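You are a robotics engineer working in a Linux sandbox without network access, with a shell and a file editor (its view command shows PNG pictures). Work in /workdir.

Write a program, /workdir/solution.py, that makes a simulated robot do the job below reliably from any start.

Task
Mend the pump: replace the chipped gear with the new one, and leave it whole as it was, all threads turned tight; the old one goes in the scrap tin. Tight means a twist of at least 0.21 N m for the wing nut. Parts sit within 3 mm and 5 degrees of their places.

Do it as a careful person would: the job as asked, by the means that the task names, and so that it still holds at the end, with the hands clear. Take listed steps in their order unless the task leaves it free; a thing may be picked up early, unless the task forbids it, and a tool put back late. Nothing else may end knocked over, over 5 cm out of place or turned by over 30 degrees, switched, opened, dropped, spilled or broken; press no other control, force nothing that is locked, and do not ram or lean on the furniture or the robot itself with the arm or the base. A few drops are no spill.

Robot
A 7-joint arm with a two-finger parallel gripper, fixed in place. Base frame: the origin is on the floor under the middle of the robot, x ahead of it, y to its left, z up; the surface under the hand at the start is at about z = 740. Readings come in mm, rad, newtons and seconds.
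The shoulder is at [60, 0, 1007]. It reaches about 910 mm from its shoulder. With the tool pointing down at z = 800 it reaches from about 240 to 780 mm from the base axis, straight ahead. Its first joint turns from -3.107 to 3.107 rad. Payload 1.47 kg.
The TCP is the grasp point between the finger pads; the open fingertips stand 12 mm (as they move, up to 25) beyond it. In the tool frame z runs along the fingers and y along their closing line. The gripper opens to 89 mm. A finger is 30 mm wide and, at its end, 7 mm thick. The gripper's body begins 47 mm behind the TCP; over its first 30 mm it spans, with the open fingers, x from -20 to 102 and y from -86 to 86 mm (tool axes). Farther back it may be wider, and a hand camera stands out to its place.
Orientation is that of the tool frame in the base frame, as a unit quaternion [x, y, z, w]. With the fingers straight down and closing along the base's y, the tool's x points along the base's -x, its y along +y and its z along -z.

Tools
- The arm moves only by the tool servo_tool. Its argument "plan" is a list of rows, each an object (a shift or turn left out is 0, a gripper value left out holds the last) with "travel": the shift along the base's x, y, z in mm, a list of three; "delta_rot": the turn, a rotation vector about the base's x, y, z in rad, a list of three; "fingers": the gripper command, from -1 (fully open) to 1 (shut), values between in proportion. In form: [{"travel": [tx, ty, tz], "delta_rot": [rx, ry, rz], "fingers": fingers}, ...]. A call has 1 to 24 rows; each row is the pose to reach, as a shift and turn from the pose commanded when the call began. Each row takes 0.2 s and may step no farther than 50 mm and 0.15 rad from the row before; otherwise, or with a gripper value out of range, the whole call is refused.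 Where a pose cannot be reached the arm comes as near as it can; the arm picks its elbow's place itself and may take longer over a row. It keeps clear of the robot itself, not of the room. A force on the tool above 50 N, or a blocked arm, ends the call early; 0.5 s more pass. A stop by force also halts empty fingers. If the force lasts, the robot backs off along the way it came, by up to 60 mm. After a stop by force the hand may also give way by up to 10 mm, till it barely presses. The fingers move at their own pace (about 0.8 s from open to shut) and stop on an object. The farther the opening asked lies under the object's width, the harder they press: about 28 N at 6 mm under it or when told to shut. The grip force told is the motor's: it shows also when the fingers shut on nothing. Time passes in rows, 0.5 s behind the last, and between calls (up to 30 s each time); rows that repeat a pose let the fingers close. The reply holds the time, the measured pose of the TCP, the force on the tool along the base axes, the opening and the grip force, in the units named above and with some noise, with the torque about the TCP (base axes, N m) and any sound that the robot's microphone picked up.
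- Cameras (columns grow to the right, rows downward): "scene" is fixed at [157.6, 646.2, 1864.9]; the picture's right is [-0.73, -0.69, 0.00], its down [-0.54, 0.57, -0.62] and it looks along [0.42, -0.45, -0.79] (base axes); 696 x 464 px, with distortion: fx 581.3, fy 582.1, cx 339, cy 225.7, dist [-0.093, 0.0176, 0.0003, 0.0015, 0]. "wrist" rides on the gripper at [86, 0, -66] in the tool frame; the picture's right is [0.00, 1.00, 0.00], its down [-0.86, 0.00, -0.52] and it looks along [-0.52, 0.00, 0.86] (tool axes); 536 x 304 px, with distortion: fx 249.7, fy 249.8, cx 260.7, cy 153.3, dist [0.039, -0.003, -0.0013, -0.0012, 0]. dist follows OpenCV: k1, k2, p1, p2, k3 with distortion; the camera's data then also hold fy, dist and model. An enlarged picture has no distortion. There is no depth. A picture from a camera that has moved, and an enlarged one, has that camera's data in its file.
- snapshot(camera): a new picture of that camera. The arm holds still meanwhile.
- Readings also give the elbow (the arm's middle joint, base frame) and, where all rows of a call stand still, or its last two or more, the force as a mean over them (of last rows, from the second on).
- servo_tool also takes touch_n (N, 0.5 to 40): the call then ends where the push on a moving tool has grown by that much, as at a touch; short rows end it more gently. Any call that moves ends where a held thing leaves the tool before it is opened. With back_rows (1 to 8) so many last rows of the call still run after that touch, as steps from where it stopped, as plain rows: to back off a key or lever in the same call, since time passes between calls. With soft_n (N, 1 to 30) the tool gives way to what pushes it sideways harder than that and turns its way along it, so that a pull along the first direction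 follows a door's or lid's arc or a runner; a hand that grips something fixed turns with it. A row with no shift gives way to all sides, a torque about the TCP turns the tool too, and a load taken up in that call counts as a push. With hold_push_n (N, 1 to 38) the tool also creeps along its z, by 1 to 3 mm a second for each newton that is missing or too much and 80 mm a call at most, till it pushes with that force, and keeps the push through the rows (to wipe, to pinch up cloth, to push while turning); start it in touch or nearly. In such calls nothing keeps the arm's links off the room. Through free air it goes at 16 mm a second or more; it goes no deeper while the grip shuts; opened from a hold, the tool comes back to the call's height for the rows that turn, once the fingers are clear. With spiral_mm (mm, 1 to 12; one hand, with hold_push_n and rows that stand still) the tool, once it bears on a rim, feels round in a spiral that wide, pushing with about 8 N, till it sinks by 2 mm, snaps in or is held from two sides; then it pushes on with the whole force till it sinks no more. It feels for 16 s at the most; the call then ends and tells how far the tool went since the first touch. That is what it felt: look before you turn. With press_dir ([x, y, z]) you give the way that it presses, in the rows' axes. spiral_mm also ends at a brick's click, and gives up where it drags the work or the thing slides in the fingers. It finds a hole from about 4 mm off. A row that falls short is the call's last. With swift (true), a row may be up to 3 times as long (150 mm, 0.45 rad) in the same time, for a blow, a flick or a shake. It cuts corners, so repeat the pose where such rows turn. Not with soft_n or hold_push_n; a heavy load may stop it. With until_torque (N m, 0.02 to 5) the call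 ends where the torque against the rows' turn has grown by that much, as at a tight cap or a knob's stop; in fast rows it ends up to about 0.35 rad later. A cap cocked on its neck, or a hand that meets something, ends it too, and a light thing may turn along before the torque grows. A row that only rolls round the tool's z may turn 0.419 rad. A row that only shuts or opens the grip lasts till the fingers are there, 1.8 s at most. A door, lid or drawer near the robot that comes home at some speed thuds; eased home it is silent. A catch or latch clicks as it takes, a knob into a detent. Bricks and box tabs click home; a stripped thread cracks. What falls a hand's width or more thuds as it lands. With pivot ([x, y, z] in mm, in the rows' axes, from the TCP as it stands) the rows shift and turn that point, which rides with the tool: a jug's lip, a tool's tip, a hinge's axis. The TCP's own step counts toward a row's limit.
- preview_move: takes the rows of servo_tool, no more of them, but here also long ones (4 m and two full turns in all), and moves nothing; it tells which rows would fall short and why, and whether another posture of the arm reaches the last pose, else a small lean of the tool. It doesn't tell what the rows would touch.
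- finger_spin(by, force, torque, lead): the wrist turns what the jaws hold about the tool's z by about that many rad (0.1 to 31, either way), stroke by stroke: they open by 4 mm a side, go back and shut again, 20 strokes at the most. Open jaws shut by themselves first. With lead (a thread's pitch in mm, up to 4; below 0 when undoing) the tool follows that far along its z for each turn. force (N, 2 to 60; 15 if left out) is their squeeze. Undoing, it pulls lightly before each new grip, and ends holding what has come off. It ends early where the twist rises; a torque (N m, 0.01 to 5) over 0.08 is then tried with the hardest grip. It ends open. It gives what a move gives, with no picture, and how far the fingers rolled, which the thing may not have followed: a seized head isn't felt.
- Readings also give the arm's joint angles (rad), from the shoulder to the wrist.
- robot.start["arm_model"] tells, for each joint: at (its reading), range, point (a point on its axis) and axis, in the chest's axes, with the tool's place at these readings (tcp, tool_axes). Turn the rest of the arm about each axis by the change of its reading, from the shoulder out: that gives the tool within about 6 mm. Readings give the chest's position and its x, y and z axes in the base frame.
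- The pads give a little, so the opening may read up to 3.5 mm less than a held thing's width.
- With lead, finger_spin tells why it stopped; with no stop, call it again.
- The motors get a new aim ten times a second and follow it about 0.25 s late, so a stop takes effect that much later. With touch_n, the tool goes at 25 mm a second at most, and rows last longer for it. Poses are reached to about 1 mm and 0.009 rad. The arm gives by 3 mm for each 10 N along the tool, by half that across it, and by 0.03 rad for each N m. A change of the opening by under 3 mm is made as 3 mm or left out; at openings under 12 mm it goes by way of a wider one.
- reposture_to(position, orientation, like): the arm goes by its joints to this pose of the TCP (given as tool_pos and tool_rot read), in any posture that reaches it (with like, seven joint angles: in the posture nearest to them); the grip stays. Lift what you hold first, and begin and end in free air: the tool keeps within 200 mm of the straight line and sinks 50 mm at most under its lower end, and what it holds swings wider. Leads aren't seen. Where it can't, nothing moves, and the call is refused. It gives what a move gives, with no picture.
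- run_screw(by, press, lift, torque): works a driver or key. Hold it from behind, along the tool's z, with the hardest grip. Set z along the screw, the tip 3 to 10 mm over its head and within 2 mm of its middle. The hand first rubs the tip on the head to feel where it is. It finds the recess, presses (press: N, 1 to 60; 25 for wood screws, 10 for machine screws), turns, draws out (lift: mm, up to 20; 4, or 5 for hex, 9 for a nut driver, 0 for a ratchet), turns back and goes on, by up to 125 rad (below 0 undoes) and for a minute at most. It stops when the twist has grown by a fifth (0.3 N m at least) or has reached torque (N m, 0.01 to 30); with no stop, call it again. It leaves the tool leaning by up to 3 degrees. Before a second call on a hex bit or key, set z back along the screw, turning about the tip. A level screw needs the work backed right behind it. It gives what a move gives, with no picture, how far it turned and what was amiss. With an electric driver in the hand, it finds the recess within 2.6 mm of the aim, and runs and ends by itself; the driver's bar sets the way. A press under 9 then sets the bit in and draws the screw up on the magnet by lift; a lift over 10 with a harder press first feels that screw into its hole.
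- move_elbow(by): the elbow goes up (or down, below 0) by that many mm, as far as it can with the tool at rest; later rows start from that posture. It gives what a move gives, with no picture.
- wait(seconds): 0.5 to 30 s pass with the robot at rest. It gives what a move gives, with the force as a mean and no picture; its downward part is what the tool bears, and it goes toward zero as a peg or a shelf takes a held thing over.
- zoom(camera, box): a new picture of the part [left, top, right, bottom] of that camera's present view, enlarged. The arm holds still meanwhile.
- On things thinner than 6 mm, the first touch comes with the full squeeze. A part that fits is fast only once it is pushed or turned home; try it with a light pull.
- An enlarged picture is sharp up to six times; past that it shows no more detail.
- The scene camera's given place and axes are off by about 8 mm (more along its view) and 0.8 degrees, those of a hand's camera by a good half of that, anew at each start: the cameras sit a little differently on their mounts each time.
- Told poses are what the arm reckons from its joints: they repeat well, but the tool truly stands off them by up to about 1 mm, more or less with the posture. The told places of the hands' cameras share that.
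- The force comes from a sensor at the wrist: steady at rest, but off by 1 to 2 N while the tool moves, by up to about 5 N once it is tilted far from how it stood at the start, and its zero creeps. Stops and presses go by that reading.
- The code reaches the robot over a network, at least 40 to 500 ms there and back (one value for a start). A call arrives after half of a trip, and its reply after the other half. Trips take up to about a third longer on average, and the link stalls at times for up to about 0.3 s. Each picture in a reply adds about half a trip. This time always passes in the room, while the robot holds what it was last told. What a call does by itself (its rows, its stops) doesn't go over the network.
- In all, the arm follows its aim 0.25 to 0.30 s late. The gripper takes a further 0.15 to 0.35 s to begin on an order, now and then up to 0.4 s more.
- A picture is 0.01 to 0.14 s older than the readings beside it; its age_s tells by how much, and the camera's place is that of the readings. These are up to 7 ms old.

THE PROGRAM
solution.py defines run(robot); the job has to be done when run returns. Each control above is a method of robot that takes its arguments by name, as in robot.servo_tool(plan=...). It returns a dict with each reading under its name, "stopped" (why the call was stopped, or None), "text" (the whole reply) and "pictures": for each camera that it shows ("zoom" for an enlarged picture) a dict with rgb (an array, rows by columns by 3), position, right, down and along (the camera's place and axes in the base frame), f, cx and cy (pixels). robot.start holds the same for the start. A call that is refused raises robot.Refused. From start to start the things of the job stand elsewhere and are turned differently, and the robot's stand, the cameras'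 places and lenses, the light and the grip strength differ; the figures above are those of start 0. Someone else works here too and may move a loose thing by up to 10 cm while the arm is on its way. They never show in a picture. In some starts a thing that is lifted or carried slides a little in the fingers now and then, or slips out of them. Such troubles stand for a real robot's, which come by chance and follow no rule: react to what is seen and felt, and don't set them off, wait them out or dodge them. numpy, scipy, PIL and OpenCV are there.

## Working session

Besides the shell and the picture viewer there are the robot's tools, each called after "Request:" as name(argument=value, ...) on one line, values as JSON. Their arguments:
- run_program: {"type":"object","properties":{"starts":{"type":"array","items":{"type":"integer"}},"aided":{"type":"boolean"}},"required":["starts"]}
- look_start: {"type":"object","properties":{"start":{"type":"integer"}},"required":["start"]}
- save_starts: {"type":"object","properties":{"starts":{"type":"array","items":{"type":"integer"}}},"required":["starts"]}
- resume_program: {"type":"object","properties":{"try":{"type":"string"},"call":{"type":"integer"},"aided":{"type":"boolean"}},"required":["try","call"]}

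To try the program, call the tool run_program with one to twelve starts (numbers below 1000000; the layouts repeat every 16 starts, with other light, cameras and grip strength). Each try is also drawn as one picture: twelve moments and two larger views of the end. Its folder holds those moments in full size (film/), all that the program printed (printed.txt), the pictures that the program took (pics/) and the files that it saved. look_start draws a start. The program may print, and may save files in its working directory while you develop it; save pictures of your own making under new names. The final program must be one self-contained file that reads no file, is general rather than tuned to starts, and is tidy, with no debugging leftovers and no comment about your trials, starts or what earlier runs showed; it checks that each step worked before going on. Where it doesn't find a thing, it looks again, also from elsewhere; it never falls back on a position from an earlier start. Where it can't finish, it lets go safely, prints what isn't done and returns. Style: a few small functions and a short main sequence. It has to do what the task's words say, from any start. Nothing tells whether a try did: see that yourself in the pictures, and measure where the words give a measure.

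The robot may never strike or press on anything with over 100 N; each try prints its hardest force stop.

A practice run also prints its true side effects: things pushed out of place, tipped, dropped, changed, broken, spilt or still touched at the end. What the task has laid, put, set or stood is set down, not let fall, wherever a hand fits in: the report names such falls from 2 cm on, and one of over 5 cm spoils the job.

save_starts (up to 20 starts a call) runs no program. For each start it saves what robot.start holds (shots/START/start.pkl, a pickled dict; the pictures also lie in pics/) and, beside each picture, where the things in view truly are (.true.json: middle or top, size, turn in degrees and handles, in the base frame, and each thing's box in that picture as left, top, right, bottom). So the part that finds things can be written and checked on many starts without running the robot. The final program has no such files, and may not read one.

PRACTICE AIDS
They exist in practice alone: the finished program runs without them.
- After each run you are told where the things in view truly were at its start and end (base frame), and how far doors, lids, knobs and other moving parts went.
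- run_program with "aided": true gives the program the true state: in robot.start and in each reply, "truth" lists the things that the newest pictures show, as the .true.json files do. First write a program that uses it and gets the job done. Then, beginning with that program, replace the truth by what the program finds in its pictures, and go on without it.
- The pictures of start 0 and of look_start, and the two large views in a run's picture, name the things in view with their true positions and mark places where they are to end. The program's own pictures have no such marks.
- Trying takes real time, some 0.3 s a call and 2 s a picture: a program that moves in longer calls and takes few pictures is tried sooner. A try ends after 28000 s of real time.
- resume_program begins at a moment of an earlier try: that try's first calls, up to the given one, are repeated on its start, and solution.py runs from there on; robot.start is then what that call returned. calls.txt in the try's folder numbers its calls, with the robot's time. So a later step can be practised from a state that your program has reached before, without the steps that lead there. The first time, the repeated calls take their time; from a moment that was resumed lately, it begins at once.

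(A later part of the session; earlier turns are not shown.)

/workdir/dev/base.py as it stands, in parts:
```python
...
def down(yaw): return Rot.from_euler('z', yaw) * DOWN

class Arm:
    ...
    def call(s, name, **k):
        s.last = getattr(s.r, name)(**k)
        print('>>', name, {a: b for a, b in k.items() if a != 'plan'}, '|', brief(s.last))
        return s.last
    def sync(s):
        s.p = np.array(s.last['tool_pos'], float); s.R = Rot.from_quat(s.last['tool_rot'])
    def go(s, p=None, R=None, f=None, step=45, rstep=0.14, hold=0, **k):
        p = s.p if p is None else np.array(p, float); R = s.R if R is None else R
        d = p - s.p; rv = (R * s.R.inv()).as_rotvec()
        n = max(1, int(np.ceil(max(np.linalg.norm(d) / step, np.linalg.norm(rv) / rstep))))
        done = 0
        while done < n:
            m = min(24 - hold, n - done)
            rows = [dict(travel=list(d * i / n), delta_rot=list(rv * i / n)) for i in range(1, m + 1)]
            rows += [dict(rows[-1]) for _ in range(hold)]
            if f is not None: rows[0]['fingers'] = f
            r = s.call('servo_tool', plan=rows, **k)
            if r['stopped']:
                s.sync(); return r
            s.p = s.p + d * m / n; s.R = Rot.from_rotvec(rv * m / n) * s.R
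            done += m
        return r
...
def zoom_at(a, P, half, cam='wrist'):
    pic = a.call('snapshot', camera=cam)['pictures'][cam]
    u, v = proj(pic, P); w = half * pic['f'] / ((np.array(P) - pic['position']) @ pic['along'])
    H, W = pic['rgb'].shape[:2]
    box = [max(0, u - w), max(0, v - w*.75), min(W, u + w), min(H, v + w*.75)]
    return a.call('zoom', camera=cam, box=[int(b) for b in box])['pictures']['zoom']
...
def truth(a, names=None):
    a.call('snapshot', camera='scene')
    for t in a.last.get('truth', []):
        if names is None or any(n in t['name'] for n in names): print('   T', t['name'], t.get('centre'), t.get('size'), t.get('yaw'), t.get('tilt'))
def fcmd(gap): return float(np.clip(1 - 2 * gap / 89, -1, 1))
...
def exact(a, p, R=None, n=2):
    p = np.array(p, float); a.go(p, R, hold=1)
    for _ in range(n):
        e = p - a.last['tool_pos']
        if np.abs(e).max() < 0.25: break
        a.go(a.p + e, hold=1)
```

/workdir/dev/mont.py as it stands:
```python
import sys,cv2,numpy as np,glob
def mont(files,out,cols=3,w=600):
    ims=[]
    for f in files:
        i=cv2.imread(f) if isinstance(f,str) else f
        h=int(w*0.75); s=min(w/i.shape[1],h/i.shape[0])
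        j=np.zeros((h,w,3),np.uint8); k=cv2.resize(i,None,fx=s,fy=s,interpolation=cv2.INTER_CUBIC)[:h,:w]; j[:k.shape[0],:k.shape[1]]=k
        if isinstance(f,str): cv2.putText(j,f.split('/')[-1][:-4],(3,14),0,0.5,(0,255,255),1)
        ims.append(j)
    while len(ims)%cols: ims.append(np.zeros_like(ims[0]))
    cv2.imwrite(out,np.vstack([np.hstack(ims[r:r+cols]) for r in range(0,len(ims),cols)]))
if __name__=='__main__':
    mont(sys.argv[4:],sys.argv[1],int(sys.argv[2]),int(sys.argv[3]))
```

Request:
run_program(starts=[1], aided=true)

```text
start 1: the program ran to its end; ended at 67 s after 58 calls; force stops 1, the hardest at 50 N; side effects: none; picture: runs/006_start1/film.png
truly, at the start (base frame, mm): new gear middle [553.0, 67.0, 773.0], turned 121.0 degrees; pump cover middle [635.0, 230.0, 804.0], turned -90.0 degrees; belt pulley middle [635.0, 248.0, 828.0], turned -90.0 degrees; wing nut middle [635.0, 282.0, 813.0], turned -90.0 degrees; wing nut middle [635.0, 178.0, 813.0], turned -90.0 degrees; yellow shaft cap middle [635.0, 248.0, 851.0], turned -90.0 degrees; tin top [740.0, -20.0, 756.0], turned -90.0 degrees
truly, at the end (base frame, mm): drive gear middle [620.0, 287.0, 809.0], turned -113.0 degrees; new gear middle [550.0, 63.0, 773.0], turned 121.0 degrees; pump cover middle [614.0, 270.0, 804.0], turned -108.0 degrees; belt pulley middle [620.0, 287.0, 828.0], turned -153.0 degrees; wing nut middle [630.0, 320.0, 813.0], turned -108.0 degrees; wing nut middle [598.0, 221.0, 813.0], turned -110.0 degrees; yellow shaft cap middle [565.0, 380.0, 760.0], turned -90.0 degrees; tin top [738.0, -24.0, 756.0], turned -90.0 degrees; pump parts board middle [672.0, 227.0, 751.0], turned -90.0 degrees; pump body middle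 [614.0, 270.0, 784.0], turned -108.0 degrees; scrap tin middle [738.0, -24.0, 767.0], turned -90.0 degrees; gear pump leaflet middle [948.0, 263.0, 873.0], turned -89.0 degrees
que: [-0.3, 0.75, 0.18]; finger_gap: 28.9; finger_force: 7.3; stops so far: 1, the hardest at 50 N j7 -0.69
>> servo_tool {} | clock: 57.2; tool_pos: [632.7, 177.7, 805.5]; ft_force: [0.4, 0.1, -0.4]; wrist_torque: [-0.03, 0.05, 0.0]; finger_gap: 26.2; finger_force: 0.0; stops so far: 1, the hardest at 50 N; stopped in row 3: the held thing left the tool; the commanded pose is now the measured one j7 -0.61
>> servo_tool {} | clock: 58.3; tool_pos: [635.0, 178.4, 831.9]; ft_force: [0.4, 0.1, -0.3]; wrist_torque: [-0.02, 0.06, 0.01]; finger_gap: 26.2; finger_force: 0.1; stops so far: 1, the hardest at 50 N j7 -0.62
>> snapshot {'camera': 'scene'} | taken
>> zoom {'camera': 'scene', 'box': [279, 256, 373, 326]} | 6.54 times; it has an f, cx and cy of its own
>> servo_tool {} | clock: 61.1; tool_pos: [635.0, 178.2, 831.7]; ft_force: [0.5, 0.1, -0.4]; mean force: [0.43, 0.1, -0.3]; wrist_torque: [-0.02, 0.08, 0.02]; finger_gap: 0.0; finger_force: 20.1; stops so far: 1, the hardest at 50 N j7 -0.62
>> snapshot {'camera': 'wrist'} | taken
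>> zoom {'camera': 'wrist', 'box': [195, 172, 325, 269]} | 3.18 times; it has an f, cx and cy of its own
>> finger_spin {'by': -6.3, 'lead': -1.0, 'force': 30} | clock: 63.8; tool_pos: [635.0, 178.2, 831.7]; ft_force: [0.2, 0.1, -0.3]; mean force: [0.44, 0.08, -0.28]; wrist_torque: [-0.02, 0.04, 0.02]; finger_gap: 0.0; finger_force: 20.1; stops so far: 1, the hardest at 50 N; fingers rolled: 0.0; strokes: 0; stopped: the jaws are shut, and hold nothing j7 -0.62
>> snapshot {'camera': 'wrist'} | taken
>> zoom {'camera': 'wrist', 'box': [195, 172, 325, 269]} | 3.18 times; it has an f, cx and cy of its own
>> snapshot {'camera': 'scene'} | taken
   T wing nut [630.0, 320.0, 813.0] [30.0, 14.0, 18.0] -108.0 0
   T wing nut [598.0, 221.0, 813.0] [30.0, 14.0, 18.0] -110.0 0
>> finger_spin {'by': -6.3, 'lead': -1.0, 'force': 30} | clock: 66.7; tool_pos: [635.0, 178.2, 831.7]; ft_force: [0.5, 0.1, -0.4]; mean force: [0.43, 0.08, -0.3]; wrist_torque: [-0.02, 0.07, 0.01]; finger_gap: 0.0; finger_force: 20.6; stops so far: 1, the hardest at 50 N; fingers rolled: 0.0; strokes: 0; stopped: the jaws are shut, and hold nothing j7 -0.62
>> snapshot {'camera': 'wrist'} | taken
>> zoom {'camera': 'wrist', 'box': [195, 172, 325, 269]} | 3.18 times; it has an f, cx and cy of its own
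>> snapshot {'camera': 'scene'} | taken
   T wing nut [630.0, 320.0, 813.0] [30.0, 14.0, 18.0] -108.0 0
   T wing nut [598.0, 221.0, 813.0] [30.0, 14.0, 18.0] -110.0 0
```

```bash
cd /workdir; cut -c1-400 runs/006_start1/printed.txt | grep -v snapshot | sed 's/wrist_torque[^;]*;//; s/>> servo_tool//' | head -44
```

```text
 {} | clock: 3.1; tool_pos: [634.9, 248.6, 919.7]; ft_force: [0.3, 0.2, 0.1];  finger_gap: 39.5; finger_force: 0.1 j7 -0.83
 {} | clock: 4.5; tool_pos: [635.1, 248.4, 869.6]; ft_force: [0.1, 0.1, 0.2];  finger_gap: 39.5; finger_force: 0.0 j7 -0.80
 {} | clock: 5.6; tool_pos: [634.5, 247.7, 870.1]; ft_force: [0.4, 0.2, -0.2];  finger_gap: 39.5; finger_force: 0.0 j7 -0.80
 {} | clock: 6.7; tool_pos: [635.4, 248.3, 870.2]; ft_force: [0.2, 0.2, -0.1];  finger_gap: 39.5; finger_force: 0.0 j7 -0.80
 {} | clock: 9.0; tool_pos: [635.2, 248.4, 870.3]; ft_force: [-0.5, 0.1, 0.0]; mean force: [-0.27, 0.13, 0.0];  finger_gap: 21.7; finger_force: 28.6 j7 -0.80
 {} | clock: 11.3; tool_pos: [635.3, 247.8, 910.7]; ft_force: [0.2, 0.0, -0.5];  finger_gap: 21.7; finger_force: 27.6; heard: pop j7 -0.82
 {} | clock: 13.0; tool_pos: [567.0, 385.6, 909.8]; ft_force: [0.4, -0.1, -0.1];  finger_gap: 21.7; finger_force: 28.0; out of reach, approached as far as the arm can: row 4 (row 4: joint 1 at its end (1 is at the shoulder); short by 16.0 mm and 0.0 rad) j7 -0.40
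 {} | clock: 14.3; tool_pos: [567.3, 385.5, 789.7]; ft_force: [0.1, 0.2, -0.4];  finger_gap: 21.7; finger_force: 27.7 j7 -0.35
 {'touch_n': 3} | clock: 16.6; tool_pos: [567.5, 385.5, 779.3]; ft_force: [0.2, -0.1, 0.5];  finger_gap: 21.7; finger_force: 28.0; stopped in row 8: the force on the tool changed by as much as was asked; the commanded pose now lies on the row's line, as far along as the tool got j7 -0.35
 {} | clock: 18.6; tool_pos: [567.6, 385.6, 779.3]; ft_force: [0.3, 0.2, 0.1]; mean force: [0.31, 0.11, 0.07];  finger_gap: 35.7; finger_force: 0.1 j7 -0.35
 {} | clock: 20.1; tool_pos: [562.5, 394.6, 874.7]; ft_force: [0.3, 0.1, -0.1];  finger_gap: 35.7; finger_force: 0.1; out of reach, approached as far as the arm can: row 3 (row 3: joint 1 at its end (1 is at the shoulder); short by 10.0 mm and 0.0 rad) j7 -0.35
 {} | clock: 23.2; tool_pos: [637.9, 242.7, 874.9]; ft_force: [0.0, -0.1, 0.0];  finger_gap: 75.6; finger_force: 0.1 j7 -2.15
>> zoom {'camera': 'wrist', 'box': [192, 134, 349, 252]} | 2.61 times; it has an f, cx and cy of its own
 {} | clock: 26.8; tool_pos: [637.8, 242.3, 874.9]; ft_force: [0.4, 0.1, -0.1];  finger_gap: 75.6; finger_force: 0.0 j7 -0.58
 {} | clock: 28.1; tool_pos: [638.5, 242.0, 805.4]; ft_force: [0.5, -1.0, 4.4];  finger_gap: 75.6; finger_force: 0.1 j7 -0.56
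 {} | clock: 29.2; tool_pos: [634.5, 248.6, 845.5]; ft_force: [0.1, 0.5, -0.1];  finger_gap: 75.6; finger_force: 0.0 j7 -0.56
 {} | clock: 30.3; tool_pos: [635.2, 247.4, 847.3]; ft_force: [0.3, 0.1, -0.3];  finger_gap: 75.6; finger_force: 0.0 j7 -0.56
 {} | clock: 32.6; tool_pos: [635.2, 247.7, 848.3]; ft_force: [0.4, 0.1, 2.3]; mean force: [0.19, 0.04, 1.17];  finger_gap: 55.9; finger_force: 27.9 j7 -0.56
 {} | clock: 34.1; tool_pos: [634.9, 246.3, 852.1]; ft_force: [-1.1, 6.3, -4.5];  finger_gap: 55.9; finger_force: 27.9 j7 -0.58
>> zoom {'camera': 'wrist', 'box': [96, 206, 425, 304]} | 1.66 times; it has an f, cx and cy of its own
>> zoom {'camera': 'scene', 'box': [235, 267, 348, 352]} | 5.36 times; it has an f, cx and cy of its own
 {} | clock: 36.9; tool_pos: [640.0, 333.7, 851.1]; ft_force: [-1.2, -10.2, -2.8];  finger_gap: 54.0; finger_force: 27.6; out of reach, approached as far as the arm can: row 3 (row 3: joint 1 at its end (1 is at the shoulder); short by 14.0 mm and 0.0 rad) j7 -0.56
 {} | clock: 38.1; tool_pos: [639.6, 343.9, 827.4]; ft_force: [-0.3, 2.2, -3.2];  finger_gap: 51.3; finger_force: 27.5; stops so far: 1, the hardest at 50 N; stopped in row 3: the force on the tool passed its limit at 50 N (the readings are from after the stop); the commanded pose is now the measured one j7 -0.54
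 {'touch_n': 3} | clock: 39.6; tool_pos: [640.4, 344.9, 826.7]; ft_force: [-1.0, 0.6, 1.8];  finger_gap: 50.5; finger_force: 25.9; out of reach, approached as far as the arm can: row 4 (row 4: joint 1 at its end (1 is at the shoulder); short by 4.0 mm and 0.0 rad); stops so far: 1, the hardest at 50 N; stopped in row 4: the force on the tool changed 
 {} | clock: 41.7; tool_pos: [640.6, 345.1, 824.9]; ft_force: [0.4, 0.3, 0.0]; mean force: [-0.13, 0.12, 0.87];  finger_gap: 76.0; finger_force: 0.1; stops so far: 1, the hardest at 50 N j7 -0.54
 {} | clock: 42.6; tool_pos: [640.7, 345.8, 825.4]; ft_force: [0.2, 0.4, 0.0];  finger_gap: 76.0; finger_force: 0.0; out of reach, approached as far as the arm can: row 1 (row 1: joint 1 at its end (1 is at the shoulder); short by 31.0 mm and 0.0 rad); stops so far: 1, the hardest at 50 N j7 -0.54
>> zoom {'camera': 'wrist', 'box': [143, 2, 350, 157]} | 2.01 times; it has an f, cx and cy of its own
>> zoom {'camera': 'scene', 'box': [175, 385, 249, 441]} | 7.80 times; it has an f, cx and cy of its own
 {} | clock: 44.6; tool_pos: [641.3, 344.5, 838.7]; ft_force: [0.4, 0.1, 0.0];  finger_gap: 76.0; finger_force: 0.2; out of reach, approached as far as the arm can: row 1 (row 1: joint 1 at its end (1 is at the shoulder); short by 18.0 mm and 0.0 rad); stops so far: 1, the hardest at 50 N j7 -0.54
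 {} | clock: 48.2; tool_pos: [641.5, 172.6, 817.2]; ft_force: [1.5, -0.6, -0.3];  finger_gap: 85.9; finger_force: 0.0; stops so far: 1, the hardest at 50 N j7 -2.21
>> zoom {'camera': 'wrist', 'box': [365, 188, 536, 304]} | 2.68 times; it has an f, cx and cy of its own
 {} | clock: 49.6; tool_pos: [616.8, 177.1, 816.1]; ft_force: [20.6, 5.4, 19.2];  finger_gap: 79.4; finger_force: 9.4; stops so far: 1, the hardest at 50 N j7 -2.11
>> zoom {'camera': 'wrist', 'box': [345, 230, 536, 304]} | 2.95 times; it has an f, cx and cy of its own
   T drive gear [620.0, 287.0, 809.0] [42.0, 40.0, 86.0] -113.0 0
   T new gear [550.0, 63.0, 773.0] [42.0, 40.0, 44.0] 121.0 27
   T pump cover [614.0, 270.0, 804.0] [126.0, 58.0, 20.0] -108.0 0
   T belt pulley [620.0, 287.0, 828.0] [56.0, 56.0, 28.0] -153.0 0
   T wing nut [630.0, 320.0, 813.0] [30.0, 14.0, 18.0] -108.0 0
   T wing nut [598.0, 221.0, 813.0] [30.0, 14.0, 18.0] -110.0 0
   T yellow shaft cap [565.0, 380.0, 760.0] [22.0, 22.0, 16.0] -90.0 0
   T tin None [124.0, 94.0] -90.0 None
   T pump parts board [672.0, 227.0, 751.0] [780.0, 310.0, 22.0] -90.0 0
   T pump body [614.0, 270.0, 784.0] [160.0, 104.0, 64.0] -108.0 0
   T scrap tin [738.0, -24.0, 767.0] [130.0, 100.0, 30.0] -90.0 0
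```

View /workdir/runs/006_start1/film.png

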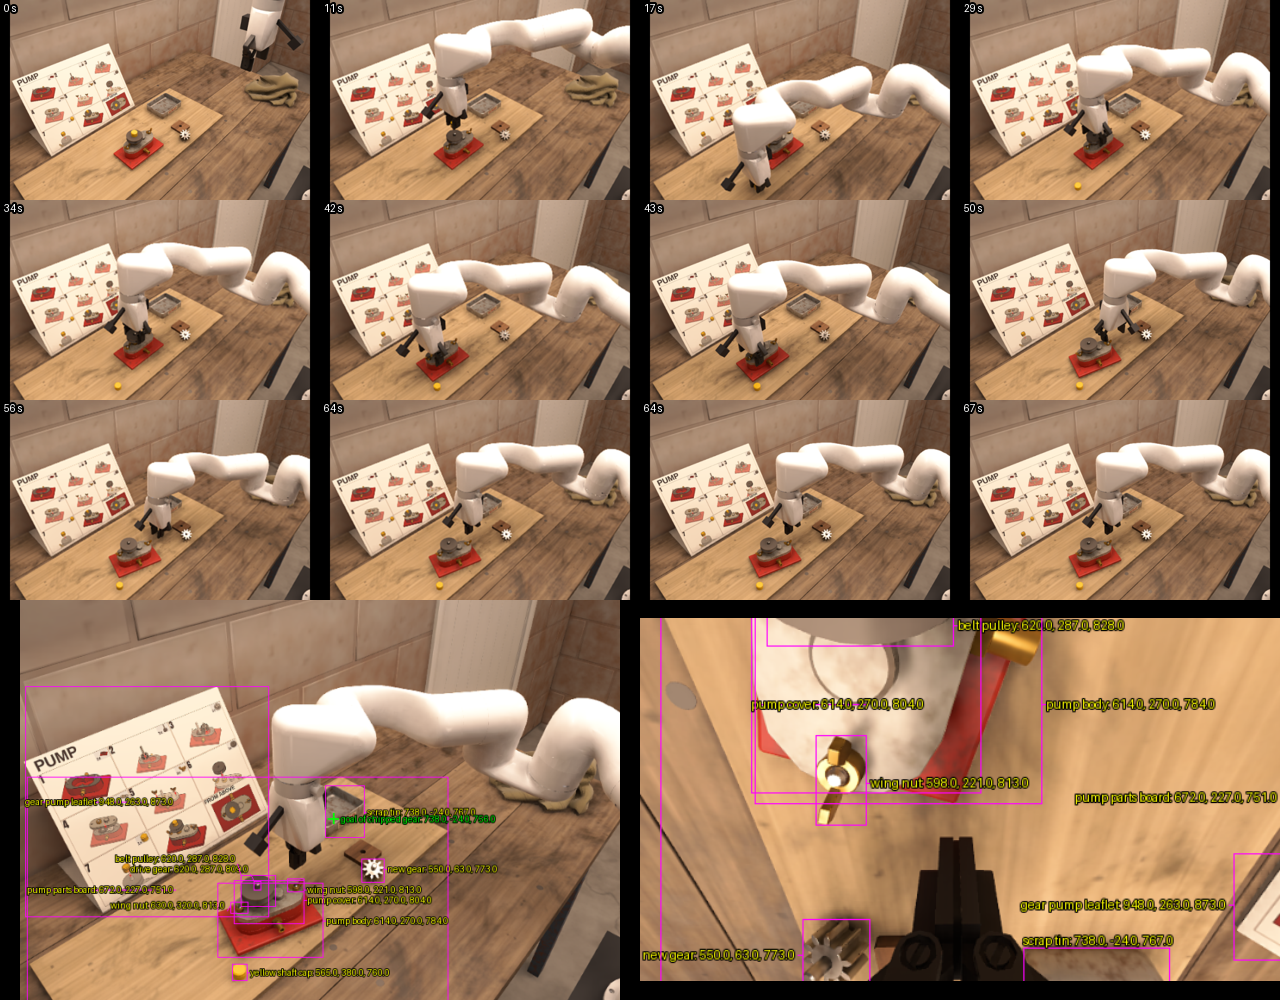

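```bash
cd /workdir; python3 - <<'EOF'
s=open('dev/base.py').read()
s=s.replace("            if r['stopped']:\n","            if r['stopped'] or 'out of reach' in r['text']:\n")
s+='''
def posture(a, p, yaw):
    az = np.arctan2(p[1], p[0] - 60)
    like = [az, 0.1, 0, 1.3, 0, 1.2, az - yaw - np.pi]
    r = a.call('reposture_to', position=list(map(float, p)), orientation=list(down(yaw).as_quat()), like=list(map(float, like)))
    print(r['joint angles'], r['elbow'])
    a.p = np.array(p, float); a.R = down(yaw)
'''
open('dev/base.py','w').write(s)
EOF
cat dev/base.py > solution.py; cat >> solution.py <<'EOF'
def run(robot):
    a = Arm(robot)
    Y = -np.pi/2
    posture(a, [500,200,1000], Y)
    a.go([635,248,920], down(Y), f=fcmd(40))
    print(a.last['joint angles'], a.last['elbow'])
    exact(a, [635,248,870]); a.go(f=1, hold=4)
    a.go([635,248,910], step=5)
    a.go([560,400,910]); a.go([560,400,790]); a.go([560,400,770], touch_n=3, step=2); a.go(f=fcmd(36), hold=3); a.go([560,400,920])
    print(a.last['joint angles'], a.last['elbow'])
    a.go([635,248,920], down(0), f=fcmd(76)); zoom_at(a, [635,248,842], 40)
    a.go([635,248,920], down(Y))
    exact(a, [635,248,848]); a.go(f=1, hold=4)
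    a.go([635,248,900], step=3)
    zoom_at(a, [635,248,880], 50); zoom_at(a, [635,248,860], 80, 'scene')
    a.go([635,400,900]); a.go([635,400,800]); a.go([635,400,770], touch_n=3, step=2); a.go(f=fcmd(76), hold=3); a.go([635,400,860])
    zoom_at(a, [635,400,770], 50); zoom_at(a, [635,400,770], 50, 'scene')
    a.go([635,400,920]); a.go([635,230,900], down(0)); zoom_at(a, [635,248,830], 40)
    a.go([600,230,880], down(0)); zoom_at(a, [635,248,830], 40)
    truth(a)
    a.go([635,178,900], down(Y), f=fcmd(26))
    print(a.last['joint angles'], a.last['elbow'])
    exact(a, [635,178,832])
    zoom_at(a, [635,178,850], 70, 'scene')
    a.go(f=1, hold=4)
    zoom_at(a, [635,178,815], 30)
    a.call('finger_spin', by=-6.3, lead=-1.0, force=30)
    zoom_at(a, [635,178,815], 30)
    truth(a, ['nut'])
    a.call('finger_spin', by=-6.3, lead=-1.0, force=30)
    zoom_at(a, [635,178,815], 30)
    truth(a, ['nut'])
EOF
cat > dev/show.sh <<'EOF'
#!/bin/bash
grep -v '>> snapshot\|>> zoom' $1/printed.txt | sed 's/>> servo_tool//; s/ft_force/F/; s/wrist_torque/T/; s/finger_gap/gap/; s/finger_force/gf/; s/tool_pos/p/; s/; the commanded pose[^;]*j7/ j7/; s/the force on the tool changed by as much as was asked/touch/; s/clock: //' | cut -c1-${2:-330}
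EOF
chmod +x dev/show.sh
```

```text
(no output)
```

Request:
run_program(starts=[1], aided=true)

```text
start 1: the program ran to its end; ended at 151 s after 59 calls; force stops 0; side effects: none; picture: runs/007_start1/film.png
truly, at the start (base frame, mm): new gear middle [553.0, 67.0, 773.0], turned 121.0 degrees; pump cover middle [635.0, 230.0, 804.0], turned -90.0 degrees; belt pulley middle [635.0, 248.0, 828.0], turned -90.0 degrees; wing nut middle [635.0, 282.0, 813.0], turned -90.0 degrees; wing nut middle [635.0, 178.0, 813.0], turned -90.0 degrees; yellow shaft cap middle [635.0, 248.0, 851.0], turned -90.0 degrees; tin top [740.0, -20.0, 756.0], turned -90.0 degrees
truly, at the end (base frame, mm): drive gear middle [636.0, 247.0, 809.0], turned -89.0 degrees; new gear middle [553.0, 67.0, 773.0], turned 121.0 degrees; pump cover middle [636.0, 230.0, 804.0], turned -90.0 degrees; belt pulley middle [635.0, 399.0, 766.0], turned -90.0 degrees; wing nut middle [635.0, 282.0, 813.0], turned -90.0 degrees; wing nut middle [636.0, 178.0, 813.0], turned 110.0 degrees; yellow shaft cap middle [560.0, 401.0, 760.0], turned -90.0 degrees; tin top [740.0, -20.0, 756.0], turned -90.0 degrees; pump body middle [636.0, 230.0, 784.0], turned -90.0 degrees; pump parts board middle [675.0, 230.0, 751.0], turned -90.0 degrees; scrap tin middle [740.0, -20.0, 767.0], turned -90.0 degrees; gear pump leaflet middle [948.0, 263.0, 873.0], turned -89.0 degrees
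420.0, 193.0, 265.0] -89.0 0
>> servo_tool {} | clock: 64.0; tool_pos: [634.7, 177.2, 899.5]; ft_force: [0.3, -0.1, -0.2]; wrist_torque: [0.0, 0.05, 0.01]; finger_gap: 25.5; finger_force: 0.1 j7 -1.25
[0.244, 0.499, 0.068, 1.562, -0.035, 1.079, -1.25] [240.1, 48.8, 1238.9]
>> servo_tool {} | clock: 65.3; tool_pos: [634.2, 177.0, 830.9]; ft_force: [0.4, 0.2, -0.1]; wrist_torque: [-0.03, 0.07, 0.01]; finger_gap: 25.5; finger_force: 0.0 j7 -1.24
>> servo_tool {} | clock: 66.4; tool_pos: [635.7, 178.8, 832.0]; ft_force: [0.3, 0.1, -0.1]; wrist_torque: [-0.01, 0.05, 0.01]; finger_gap: 25.5; finger_force: 0.0 j7 -1.24
>> servo_tool {} | clock: 67.5; tool_pos: [634.9, 177.8, 832.3]; ft_force: [0.0, 0.3, 0.0]; wrist_torque: [-0.04, 0.01, 0.01]; finger_gap: 25.5; finger_force: 0.0 j7 -1.24
>> snapshot {'camera': 'scene'} | taken
>> zoom {'camera': 'scene', 'box': [279, 256, 373, 326]} | 6.54 times; it has an f, cx and cy of its own
>> servo_tool {} | clock: 70.3; tool_pos: [634.7, 177.8, 832.1]; ft_force: [-0.7, 0.4, -0.1]; mean force: [-0.3, 0.25, 0.04]; wrist_torque: [-0.07, 0.04, 0.02]; finger_gap: 13.7; finger_force: 27.4 j7 -1.24
>> snapshot {'camera': 'wrist'} | taken
>> zoom {'camera': 'wrist', 'box': [195, 171, 325, 269]} | 3.15 times; it has an f, cx and cy of its own
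>> finger_spin {'by': -6.3, 'lead': -1.0, 'force': 30} | clock: 123.8; tool_pos: [635.6, 178.3, 838.9]; ft_force: [0.4, 0.1, 0.4]; mean force: [0.47, 0.0, 1.64]; wrist_torque: [0.0, 0.03, -0.02]; finger_gap: 4.9; finger_force: 26.1; fingers rolled: -1.92; strokes: 2; stopped: the grip shut on nothing j7 1.39
>> snapshot {'camera': 'wrist'} | taken
>> zoom {'camera': 'wrist', 'box': [199, 164, 323, 257]} | 3.31 times; it has an f, cx and cy of its own
>> snapshot {'camera': 'scene'} | taken
   T wing nut [635.0, 282.0, 813.0] [30.0, 14.0, 18.0] -90.0 0
   T wing nut [636.0, 178.0, 813.0] [30.0, 14.0, 18.0] -73.0 0
>> finger_spin {'by': -6.3, 'lead': -1.0, 'force': 30} | clock: 149.9; tool_pos: [635.9, 177.8, 841.0]; ft_force: [0.5, 0.0, 0.0]; mean force: [0.4, -0.11, -0.04]; wrist_torque: [0.01, 0.09, 0.01]; finger_gap: 12.9; finger_force: 0.1; fingers rolled: -6.301; strokes: 3 j7 -1.50
>> snapshot {'camera': 'wrist'} | taken
>> zoom {'camera': 'wrist', 'box': [198, 160, 319, 251]} | 3.38 times; it has an f, cx and cy of its own
>> snapshot {'camera': 'scene'} | taken
   T wing nut [635.0, 282.0, 813.0] [30.0, 14.0, 18.0] -90.0 0
   T wing nut [636.0, 178.0, 813.0] [30.0, 14.0, 18.0] 110.0 0
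```

```bash
cd /workdir; dev/show.sh runs/007_start1 200| head -36; python3 dev/mont.py dev/m1.png 4 480 $(ls runs/007_start1/pics/*zoom*.png)
```

```text
>> reposture_to {'position': [500.0, 200.0, 1000.0], 'orientation': [np.float64(0.7071067811865475), np.float64(0.7071067811865476), np.float64(0.0), np.float64(0.0)], 'like': [0.4266274931268761, 0.1
[0.532, 0.03, -0.112, 1.911, 0.007, 1.204, -1.148] [115.0, 26.1, 1298.1]
 {} | 4.6; p: [634.6, 248.9, 921.3]; F: [0.2, 0.2, -0.2]; T: [-0.02, 0.04, 0.0]; gap: 39.5; gf: 0.2 j7 -1.16
[0.394, 0.576, 0.017, 1.377, -0.009, 1.187, -1.155] [247.9, 79.0, 1223.9]
 {} | 6.7; p: [635.3, 248.1, 870.0]; F: [0.2, -0.1, -0.1]; T: [0.01, 0.03, 0.0]; gap: 39.5; gf: 0.1 j7 -1.15
 {} | 7.8; p: [635.4, 248.1, 870.1]; F: [0.1, -0.2, -0.1]; T: [0.02, 0.02, 0.0]; gap: 39.5; gf: 0.0 j7 -1.15
 {} | 8.9; p: [634.5, 247.2, 870.0]; F: [0.2, 0.1, -0.2]; T: [-0.02, 0.02, 0.01]; gap: 39.5; gf: 0.0 j7 -1.16
 {} | 11.2; p: [634.6, 247.2, 870.0]; F: [0.4, 0.1, -0.3]; mean force: [0.42, 0.04, -0.15]; T: [0.0, 0.06, 0.01]; gap: 21.7; gf: 27.6 j7 -1.16
 {} | 13.7; p: [635.0, 248.0, 910.8]; F: [0.2, -0.1, -0.1]; T: [0.01, 0.04, 0.0]; gap: 21.7; gf: 28.0; heard: pop j7 -1.15
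 {} | 16.0; p: [560.3, 399.6, 910.2]; F: [0.4, 0.0, -0.3]; T: [0.0, 0.05, -0.01]; gap: 21.7; gf: 28.6 j7 -0.86
 {} | 18.1; p: [560.0, 400.6, 790.7]; F: [0.4, 0.0, -0.1]; T: [0.0, 0.06, 0.01]; gap: 21.7; gf: 27.6 j7 -0.87
 {'touch_n': 3} | 20.4; p: [560.3, 400.8, 778.3]; F: [0.2, 0.0, 0.0]; T: [0.0, 0.03, 0.01]; gap: 21.7; gf: 28.0; stopped in row 8: touch j7 -0.87
 {} | 23.1; p: [559.5, 400.0, 777.3]; F: [0.3, 0.1, 0.0]; mean force: [0.18, 0.03, -0.2]; T: [-0.02, 0.05, 0.0]; gap: 35.7; gf: 0.0 j7 -0.86
 {} | 24.6; p: [559.0, 398.6, 918.4]; F: [0.2, 0.1, -0.4]; T: [-0.03, 0.04, 0.01]; gap: 35.7; gf: 0.1 j7 -0.87
[0.618, 0.63, 0.08, 1.302, -0.049, 1.211, -0.867] [232.9, 128.1, 1212.8]
 {} | 27.7; p: [634.3, 247.8, 919.3]; F: [0.1, 0.0, 0.0]; T: [0.01, 0.03, 0.0]; gap: 75.6; gf: 0.0 j7 -2.63
 {} | 31.5; p: [634.3, 247.5, 918.9]; F: [0.0, -0.2, -0.1]; T: [0.03, 0.0, 0.01]; gap: 75.6; gf: 0.1 j7 -1.16
 {} | 32.8; p: [634.2, 246.9, 846.7]; F: [0.2, 0.1, -0.2]; T: [-0.02, 0.02, 0.01]; gap: 75.6; gf: 0.1 j7 -1.15
 {} | 34.0; p: [635.3, 248.0, 848.3]; F: [0.2, 0.0, 0.0]; T: [0.0, 0.02, 0.01]; gap: 75.6; gf: 0.1 j7 -1.15
 {} | 35.0; p: [635.3, 247.9, 848.3]; F: [0.1, 0.1, 0.1]; T: [-0.02, 0.0, 0.0]; gap: 75.6; gf: 0.0 j7 -1.15
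 {} | 37.3; p: [635.2, 247.9, 848.3]; F: [0.1, 0.1, 0.0]; mean force: [0.14, 0.06, 0.12]; T: [-0.02, 0.02, 0.01]; gap: 55.9; gf: 28.0 j7 -1.15
 {} | 41.6; p: [634.9, 247.7, 899.2]; F: [0.2, 0.0, -2.6]; T: [-0.01, 0.04, 0.0]; gap: 55.9; gf: 27.9 j7 -1.15
 {} | 44.4; p: [634.8, 399.5, 899.6]; F: [0.2, 0.1, -1.9]; T: [-0.01, 0.03, 0.01]; gap: 55.9; gf: 28.2 j7 -0.95
 {} | 46.5; p: [635.1, 399.5, 799.6]; F: [0.4, 0.1, -2.5]; T: [-0.02, 0.05, 0.01]; gap: 55.9; gf: 27.7 j7 -0.94
 {'touch_n': 3} | 49.0; p: [635.0, 399.7, 786.4]; F: [0.2, 0.1, -1.8]; T: [-0.02, 0.04, 0.01]; gap: 55.9; gf: 27.8; stopped in row 9: touch j7 -0.94
 {} | 51.7; p: [634.9, 399.5, 785.1]; F: [0.2, 0.1, 0.1]; mean force: [0.16, 0.06, -0.31]; T: [-0.02, 0.04, 0.02]; gap: 75.6; gf: 0.1 j7 -0.94
 {} | 53.0; p: [634.5, 399.3, 859.1]; F: [0.2, 0.2, 0.0]; T: [-0.04, 0.04, 0.0]; gap: 75.6; gf: 0.1 j7 -0.94
 {} | 55.3; p: [633.9, 399.7, 919.3]; F: [0.4, 0.1, 0.2]; T: [-0.02, 0.06, 0.0]; gap: 75.6; gf: 0.1 j7 -0.94
 {} | 58.5; p: [635.0, 229.3, 899.3]; F: [0.5, 0.0, -0.1]; T: [0.0, 0.08, 0.01]; gap: 75.6; gf: 0.0 j7 -2.63
 {} | 60.0; p: [599.2, 229.2, 878.8]; F: [0.1, 0.2, -0.2]; T: [-0.03, 0.01, 0.01]; gap: 75.6; gf: 0.0 j7 -2.61
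   T drive gear [635.0, 248.0, 809.0] [42.0, 40.0, 86.0] -90.0 0
   T new gear [553.0, 67.0, 773.0] [42.0, 40.0, 44.0] 121.0 27
   T pump cover [635.0, 230.0, 804.0] [126.0, 58.0, 20.0] -90.0 0
   T belt pulley [635.0, 399.0, 766.0] [56.0, 56.0, 28.0] -90.0 0
   T wing nut [635.0, 282.0, 813.0] [30.0, 14.0, 18.0] -90.0 0
   T wing nut [635.0, 178.0, 813.0] [30.0, 14.0, 18.0] -90.0 0
```

View /workdir/dev/m1.png

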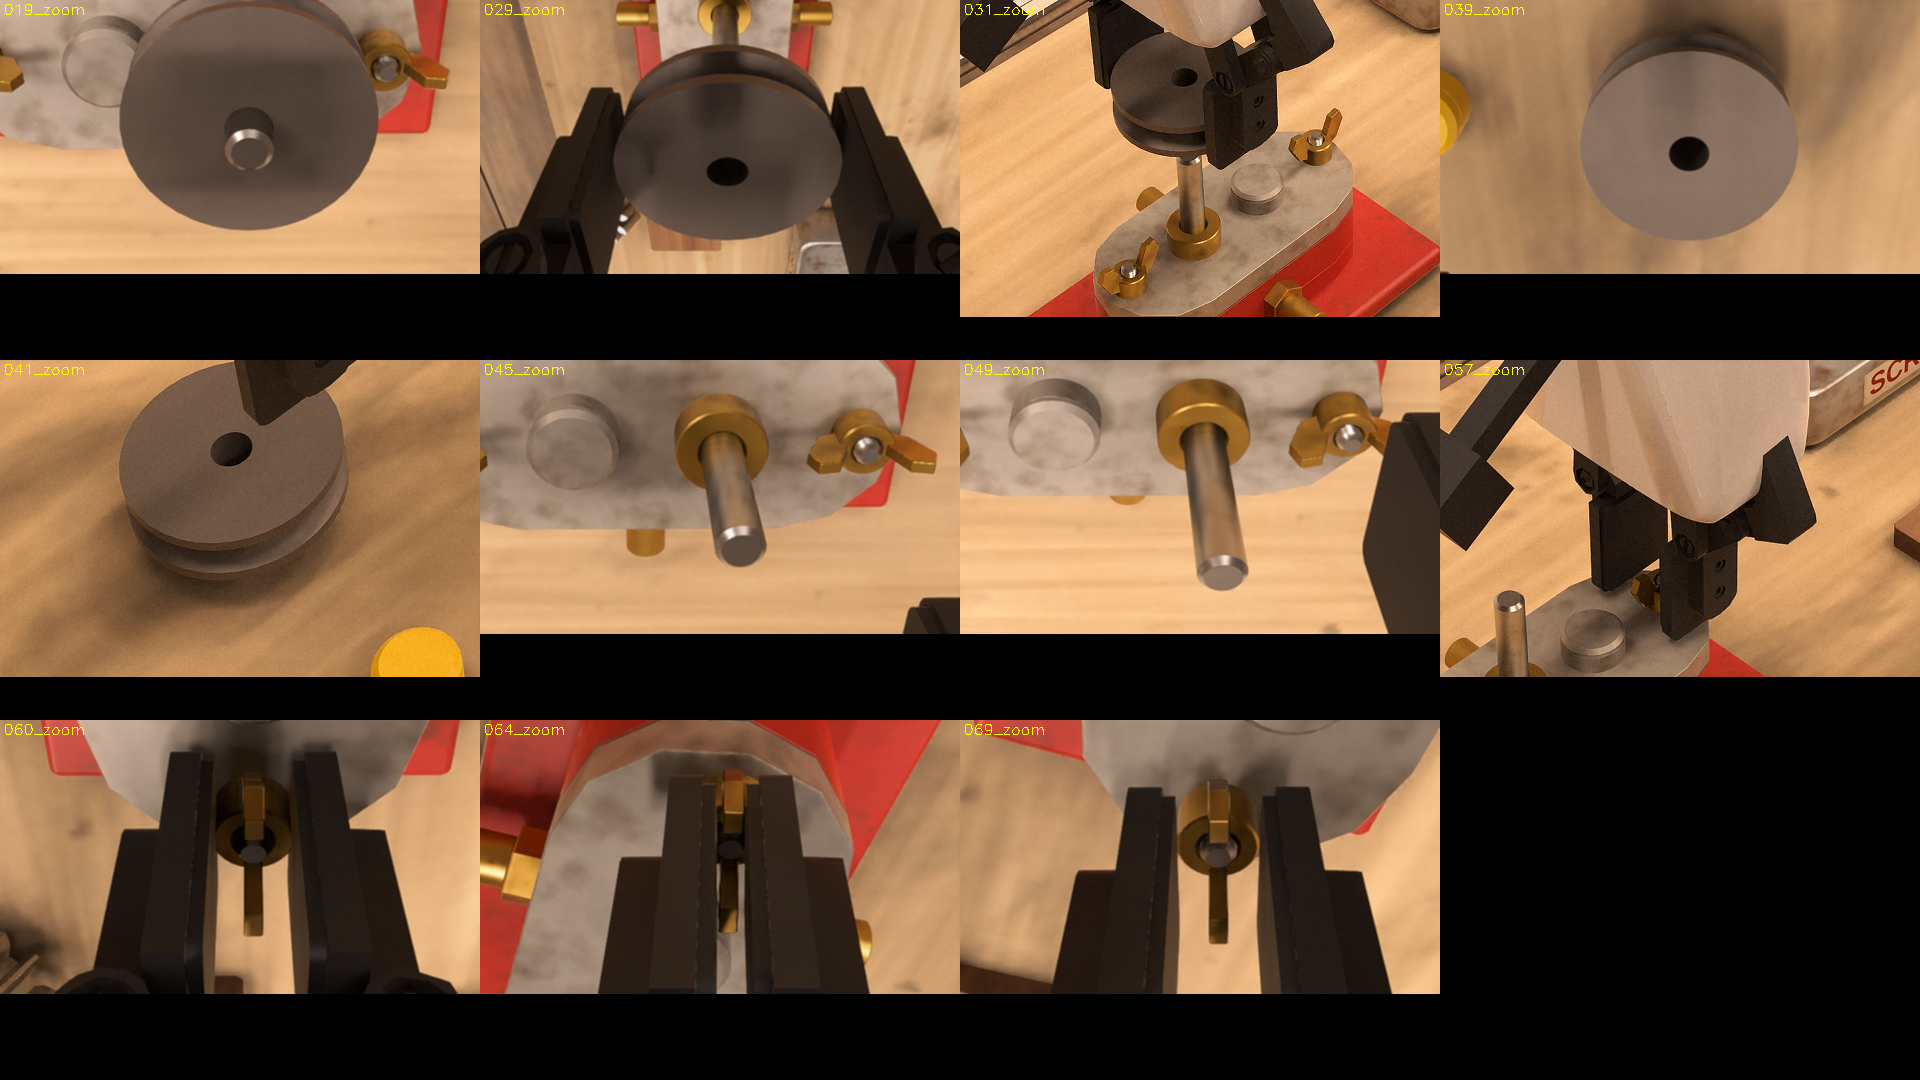

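```bash
cd /workdir; cat >> dev/base.py <<'EOF'
def rows(a, lst, **k):
    """lst of (p, yaw_delta, f) absolute positions and yaw change from the call's start"""
    plan = []
    for p, dy, f in lst:
        r = dict(travel=list(map(float, np.array(p) - a.p)), delta_rot=[0, 0, float(dy)])
        if f is not None: r['fingers'] = f
        plan.append(r)
    r = a.call('servo_tool', plan=plan, **k)
    if r['stopped'] or 'out of reach' in r['text']: a.sync()
    else: a.p = np.array(lst[-1][0], float); a.R = Rot.from_euler('z', lst[-1][1]) * a.R
    return r
def turn(a, ang, n=8, **k):
    return rows(a, [(a.p, ang * i / n, None) for i in range(1, n + 1)] + [(a.p, ang, None)] * 2, **k)
EOF
cat dev/base.py > solution.py; cat >> solution.py <<'EOF'
def run(robot):
    a = Arm(robot)
    Y = -1.5*np.pi
    a.go([635,230,930])
    posture(a, [600,230,950], Y)
    for y in (282, 178):
        a.go([635,y,900], down(Y), f=fcmd(14))
        z = 804
        for k in range(30):
            a.go([635,y,z+12.8+25.2], hold=1)
            a.go(f=1, hold=2)
            a.go(a.p + [0,0,1.5])
            turn(a, np.pi/2, 4)
            if k == 0: zoom_at(a, [635,y,850], 70, 'scene')
            turn(a, np.pi/2, 4)
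            r = a.go(a.p + [0,0,1.5], hold=3)
            truth(a, ['wing'])
            z = [t for t in a.last['truth'] if t['name']=='wing nut' and abs(t['centre'][1]-y) < 5][0]['centre'][2] - 9
            if r['ft_force'][2] > -2: break
            a.go(a.p - [0,0,2.5]); a.go(f=fcmd(14), hold=2)
            a.go(a.p + [0,0,9]); turn(a, -np.pi)
        zoom_at(a, [635,y,825], 30)
        a.go([635,y,900], step=10)
        zoom_at(a, [635,y,875], 30)
        x = 690 if y == 282 else 620
        a.go([x,470,900]); a.go([x,470,800]); a.go([x,470,780], touch_n=2, step=2); a.go(f=fcmd(14), hold=3); a.go([x,470,830])
        zoom_at(a, [x,470,760], 30)
        a.go([x,470,900]); turn(a, -np.pi)
    truth(a)
EOF
grep -n "" runs/007_start1/calls.txt | sed -n '30,46p' | cut -c1-160
```

```text
30:30 53.0 s servo_tool
31:31 53.2 s snapshot
32:32 53.5 s zoom
33:33 53.7 s snapshot
34:34 54.0 s zoom
35:35 55.3 s servo_tool
36:36 58.5 s servo_tool
37:37 58.7 s snapshot
38:38 58.9 s zoom
39:39 60.0 s servo_tool
40:40 60.2 s snapshot
41:41 60.6 s zoom
42:42 60.8 s snapshot
43:43 64.0 s servo_tool
44:44 65.3 s servo_tool
45:45 66.4 s servo_tool
46:46 67.5 s servo_tool
```

Request:
resume_program(try="007_start1", call=39, aided=true)

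```text
start 1: the program ran to its end; ended at 497 s after 315 calls; force stops 0; side effects: none; picture: runs/008_start1/film.png
truly, at the start (base frame, mm): new gear middle [553.0, 67.0, 773.0], turned 121.0 degrees; pump cover middle [635.0, 230.0, 804.0], turned -90.0 degrees; belt pulley middle [635.0, 248.0, 828.0], turned -90.0 degrees; wing nut middle [635.0, 282.0, 813.0], turned -90.0 degrees; wing nut middle [635.0, 178.0, 813.0], turned -90.0 degrees; yellow shaft cap middle [635.0, 248.0, 851.0], turned -90.0 degrees; tin top [740.0, -20.0, 756.0], turned -90.0 degrees
truly, at the end (base frame, mm): drive gear middle [635.0, 247.0, 809.0], turned -90.0 degrees; new gear middle [553.0, 67.0, 773.0], turned 121.0 degrees; pump cover middle [635.0, 230.0, 804.0], turned -90.0 degrees; belt pulley middle [635.0, 399.0, 766.0], turned -90.0 degrees; wing nut middle [680.0, 352.0, 758.0], turned -61.0 degrees; wing nut middle [618.0, 465.0, 761.0], turned 90.0 degrees; yellow shaft cap middle [560.0, 401.0, 760.0], turned -90.0 degrees; pump body middle [635.0, 230.0, 784.0], turned -90.0 degrees; pump parts board middle [675.0, 230.0, 751.0], turned -90.0 degrees; gear pump leaflet middle [948.0, 263.0, 873.0], turned -89.0 degrees
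 clock: 486.4; tool_pos: [618.3, 460.9, 822.7]; ft_force: [0.3, 0.0, -0.4]; wrist_torque: [0.0, 0.08, 0.02]; finger_gap: 3.0; finger_force: 25.0; out of reach, approached as far as the arm can: row 3 (row 3: the arm is stretched; short by 24.0 mm and 0.0 rad) j7 -0.82
>> servo_tool {'touch_n': 2} | clock: 490.1; tool_pos: [617.9, 465.1, 795.3]; ft_force: [0.4, -0.2, -0.5]; wrist_torque: [0.02, 0.07, 0.01]; finger_gap: 3.0; finger_force: 25.4; out of reach, approached as far as the arm can: row 15 (row 15: the arm is stretched; short by 3.0 mm and 0.0 rad) j7 -0.86
>> servo_tool {} | clock: 492.0; tool_pos: [617.9, 465.0, 795.2]; ft_force: [0.3, -0.2, -0.3]; mean force: [0.39, -0.28, -0.36]; wrist_torque: [0.02, 0.07, 0.01]; finger_gap: 14.1; finger_force: 0.0 j7 -0.86
>> servo_tool {} | clock: 493.9; tool_pos: [617.1, 465.7, 805.3]; ft_force: [0.5, 0.2, -0.2]; wrist_torque: [-0.04, 0.09, 0.01]; finger_gap: 14.1; finger_force: 0.1; out of reach, approached as far as the arm can: row 1 (row 1: the arm is stretched; short by 24.0 mm and 0.0 rad) j7 -0.86
>> snapshot {'camera': 'wrist'} | taken
>> zoom {'camera': 'wrist', 'box': [210, 135, 319, 217]} | 3.74 times; it has an f, cx and cy of its own
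>> servo_tool {} | clock: 495.5; tool_pos: [616.2, 465.7, 827.3]; ft_force: [0.4, -0.2, 0.4]; wrist_torque: [0.02, 0.07, 0.01]; finger_gap: 14.1; finger_force: 0.1; out of reach, approached as far as the arm can: row 1 (row 1: the arm is stretched; short by 11.0 mm and 0.0 rad) j7 -0.87
>> servo_tool {} | clock: 497.1; tool_pos: [614.8, 463.0, 826.1]; ft_force: [0.6, -0.4, -0.2]; wrist_torque: [0.04, 0.1, 0.01]; finger_gap: 14.1; finger_force: 0.0; out of reach, approached as far as the arm can: row 4 (row 4: the arm is stretched; short by 2.0 mm and 0.192 rad) j7 0.49
>> snapshot {'camera': 'scene'} | taken
   T drive gear [635.0, 247.0, 809.0] [42.0, 40.0, 86.0] -90.0 0
   T new gear [553.0, 67.0, 773.0] [42.0, 40.0, 44.0] 121.0 27
   T pump cover [635.0, 230.0, 804.0] [126.0, 58.0, 20.0] -90.0 0
   T belt pulley [635.0, 399.0, 766.0] [56.0, 56.0, 28.0] -90.0 0
   T wing nut [680.0, 352.0, 758.0] [30.0, 14.0, 18.0] -61.0 90
   T wing nut [618.0, 465.0, 761.0] [30.0, 14.0, 18.0] 90.0 0
   T yellow shaft cap [560.0, 401.0, 760.0] [22.0, 22.0, 16.0] -90.0 0
   T pump body [635.0, 230.0, 784.0] [160.0, 104.0, 64.0] -90.0 0
   T pump parts board [675.0, 230.0, 751.0] [780.0, 310.0, 22.0] -90.0 0
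   T gear pump leaflet [948.0, 263.0, 873.0] [420.0, 193.0, 265.0] -89.0 0
```

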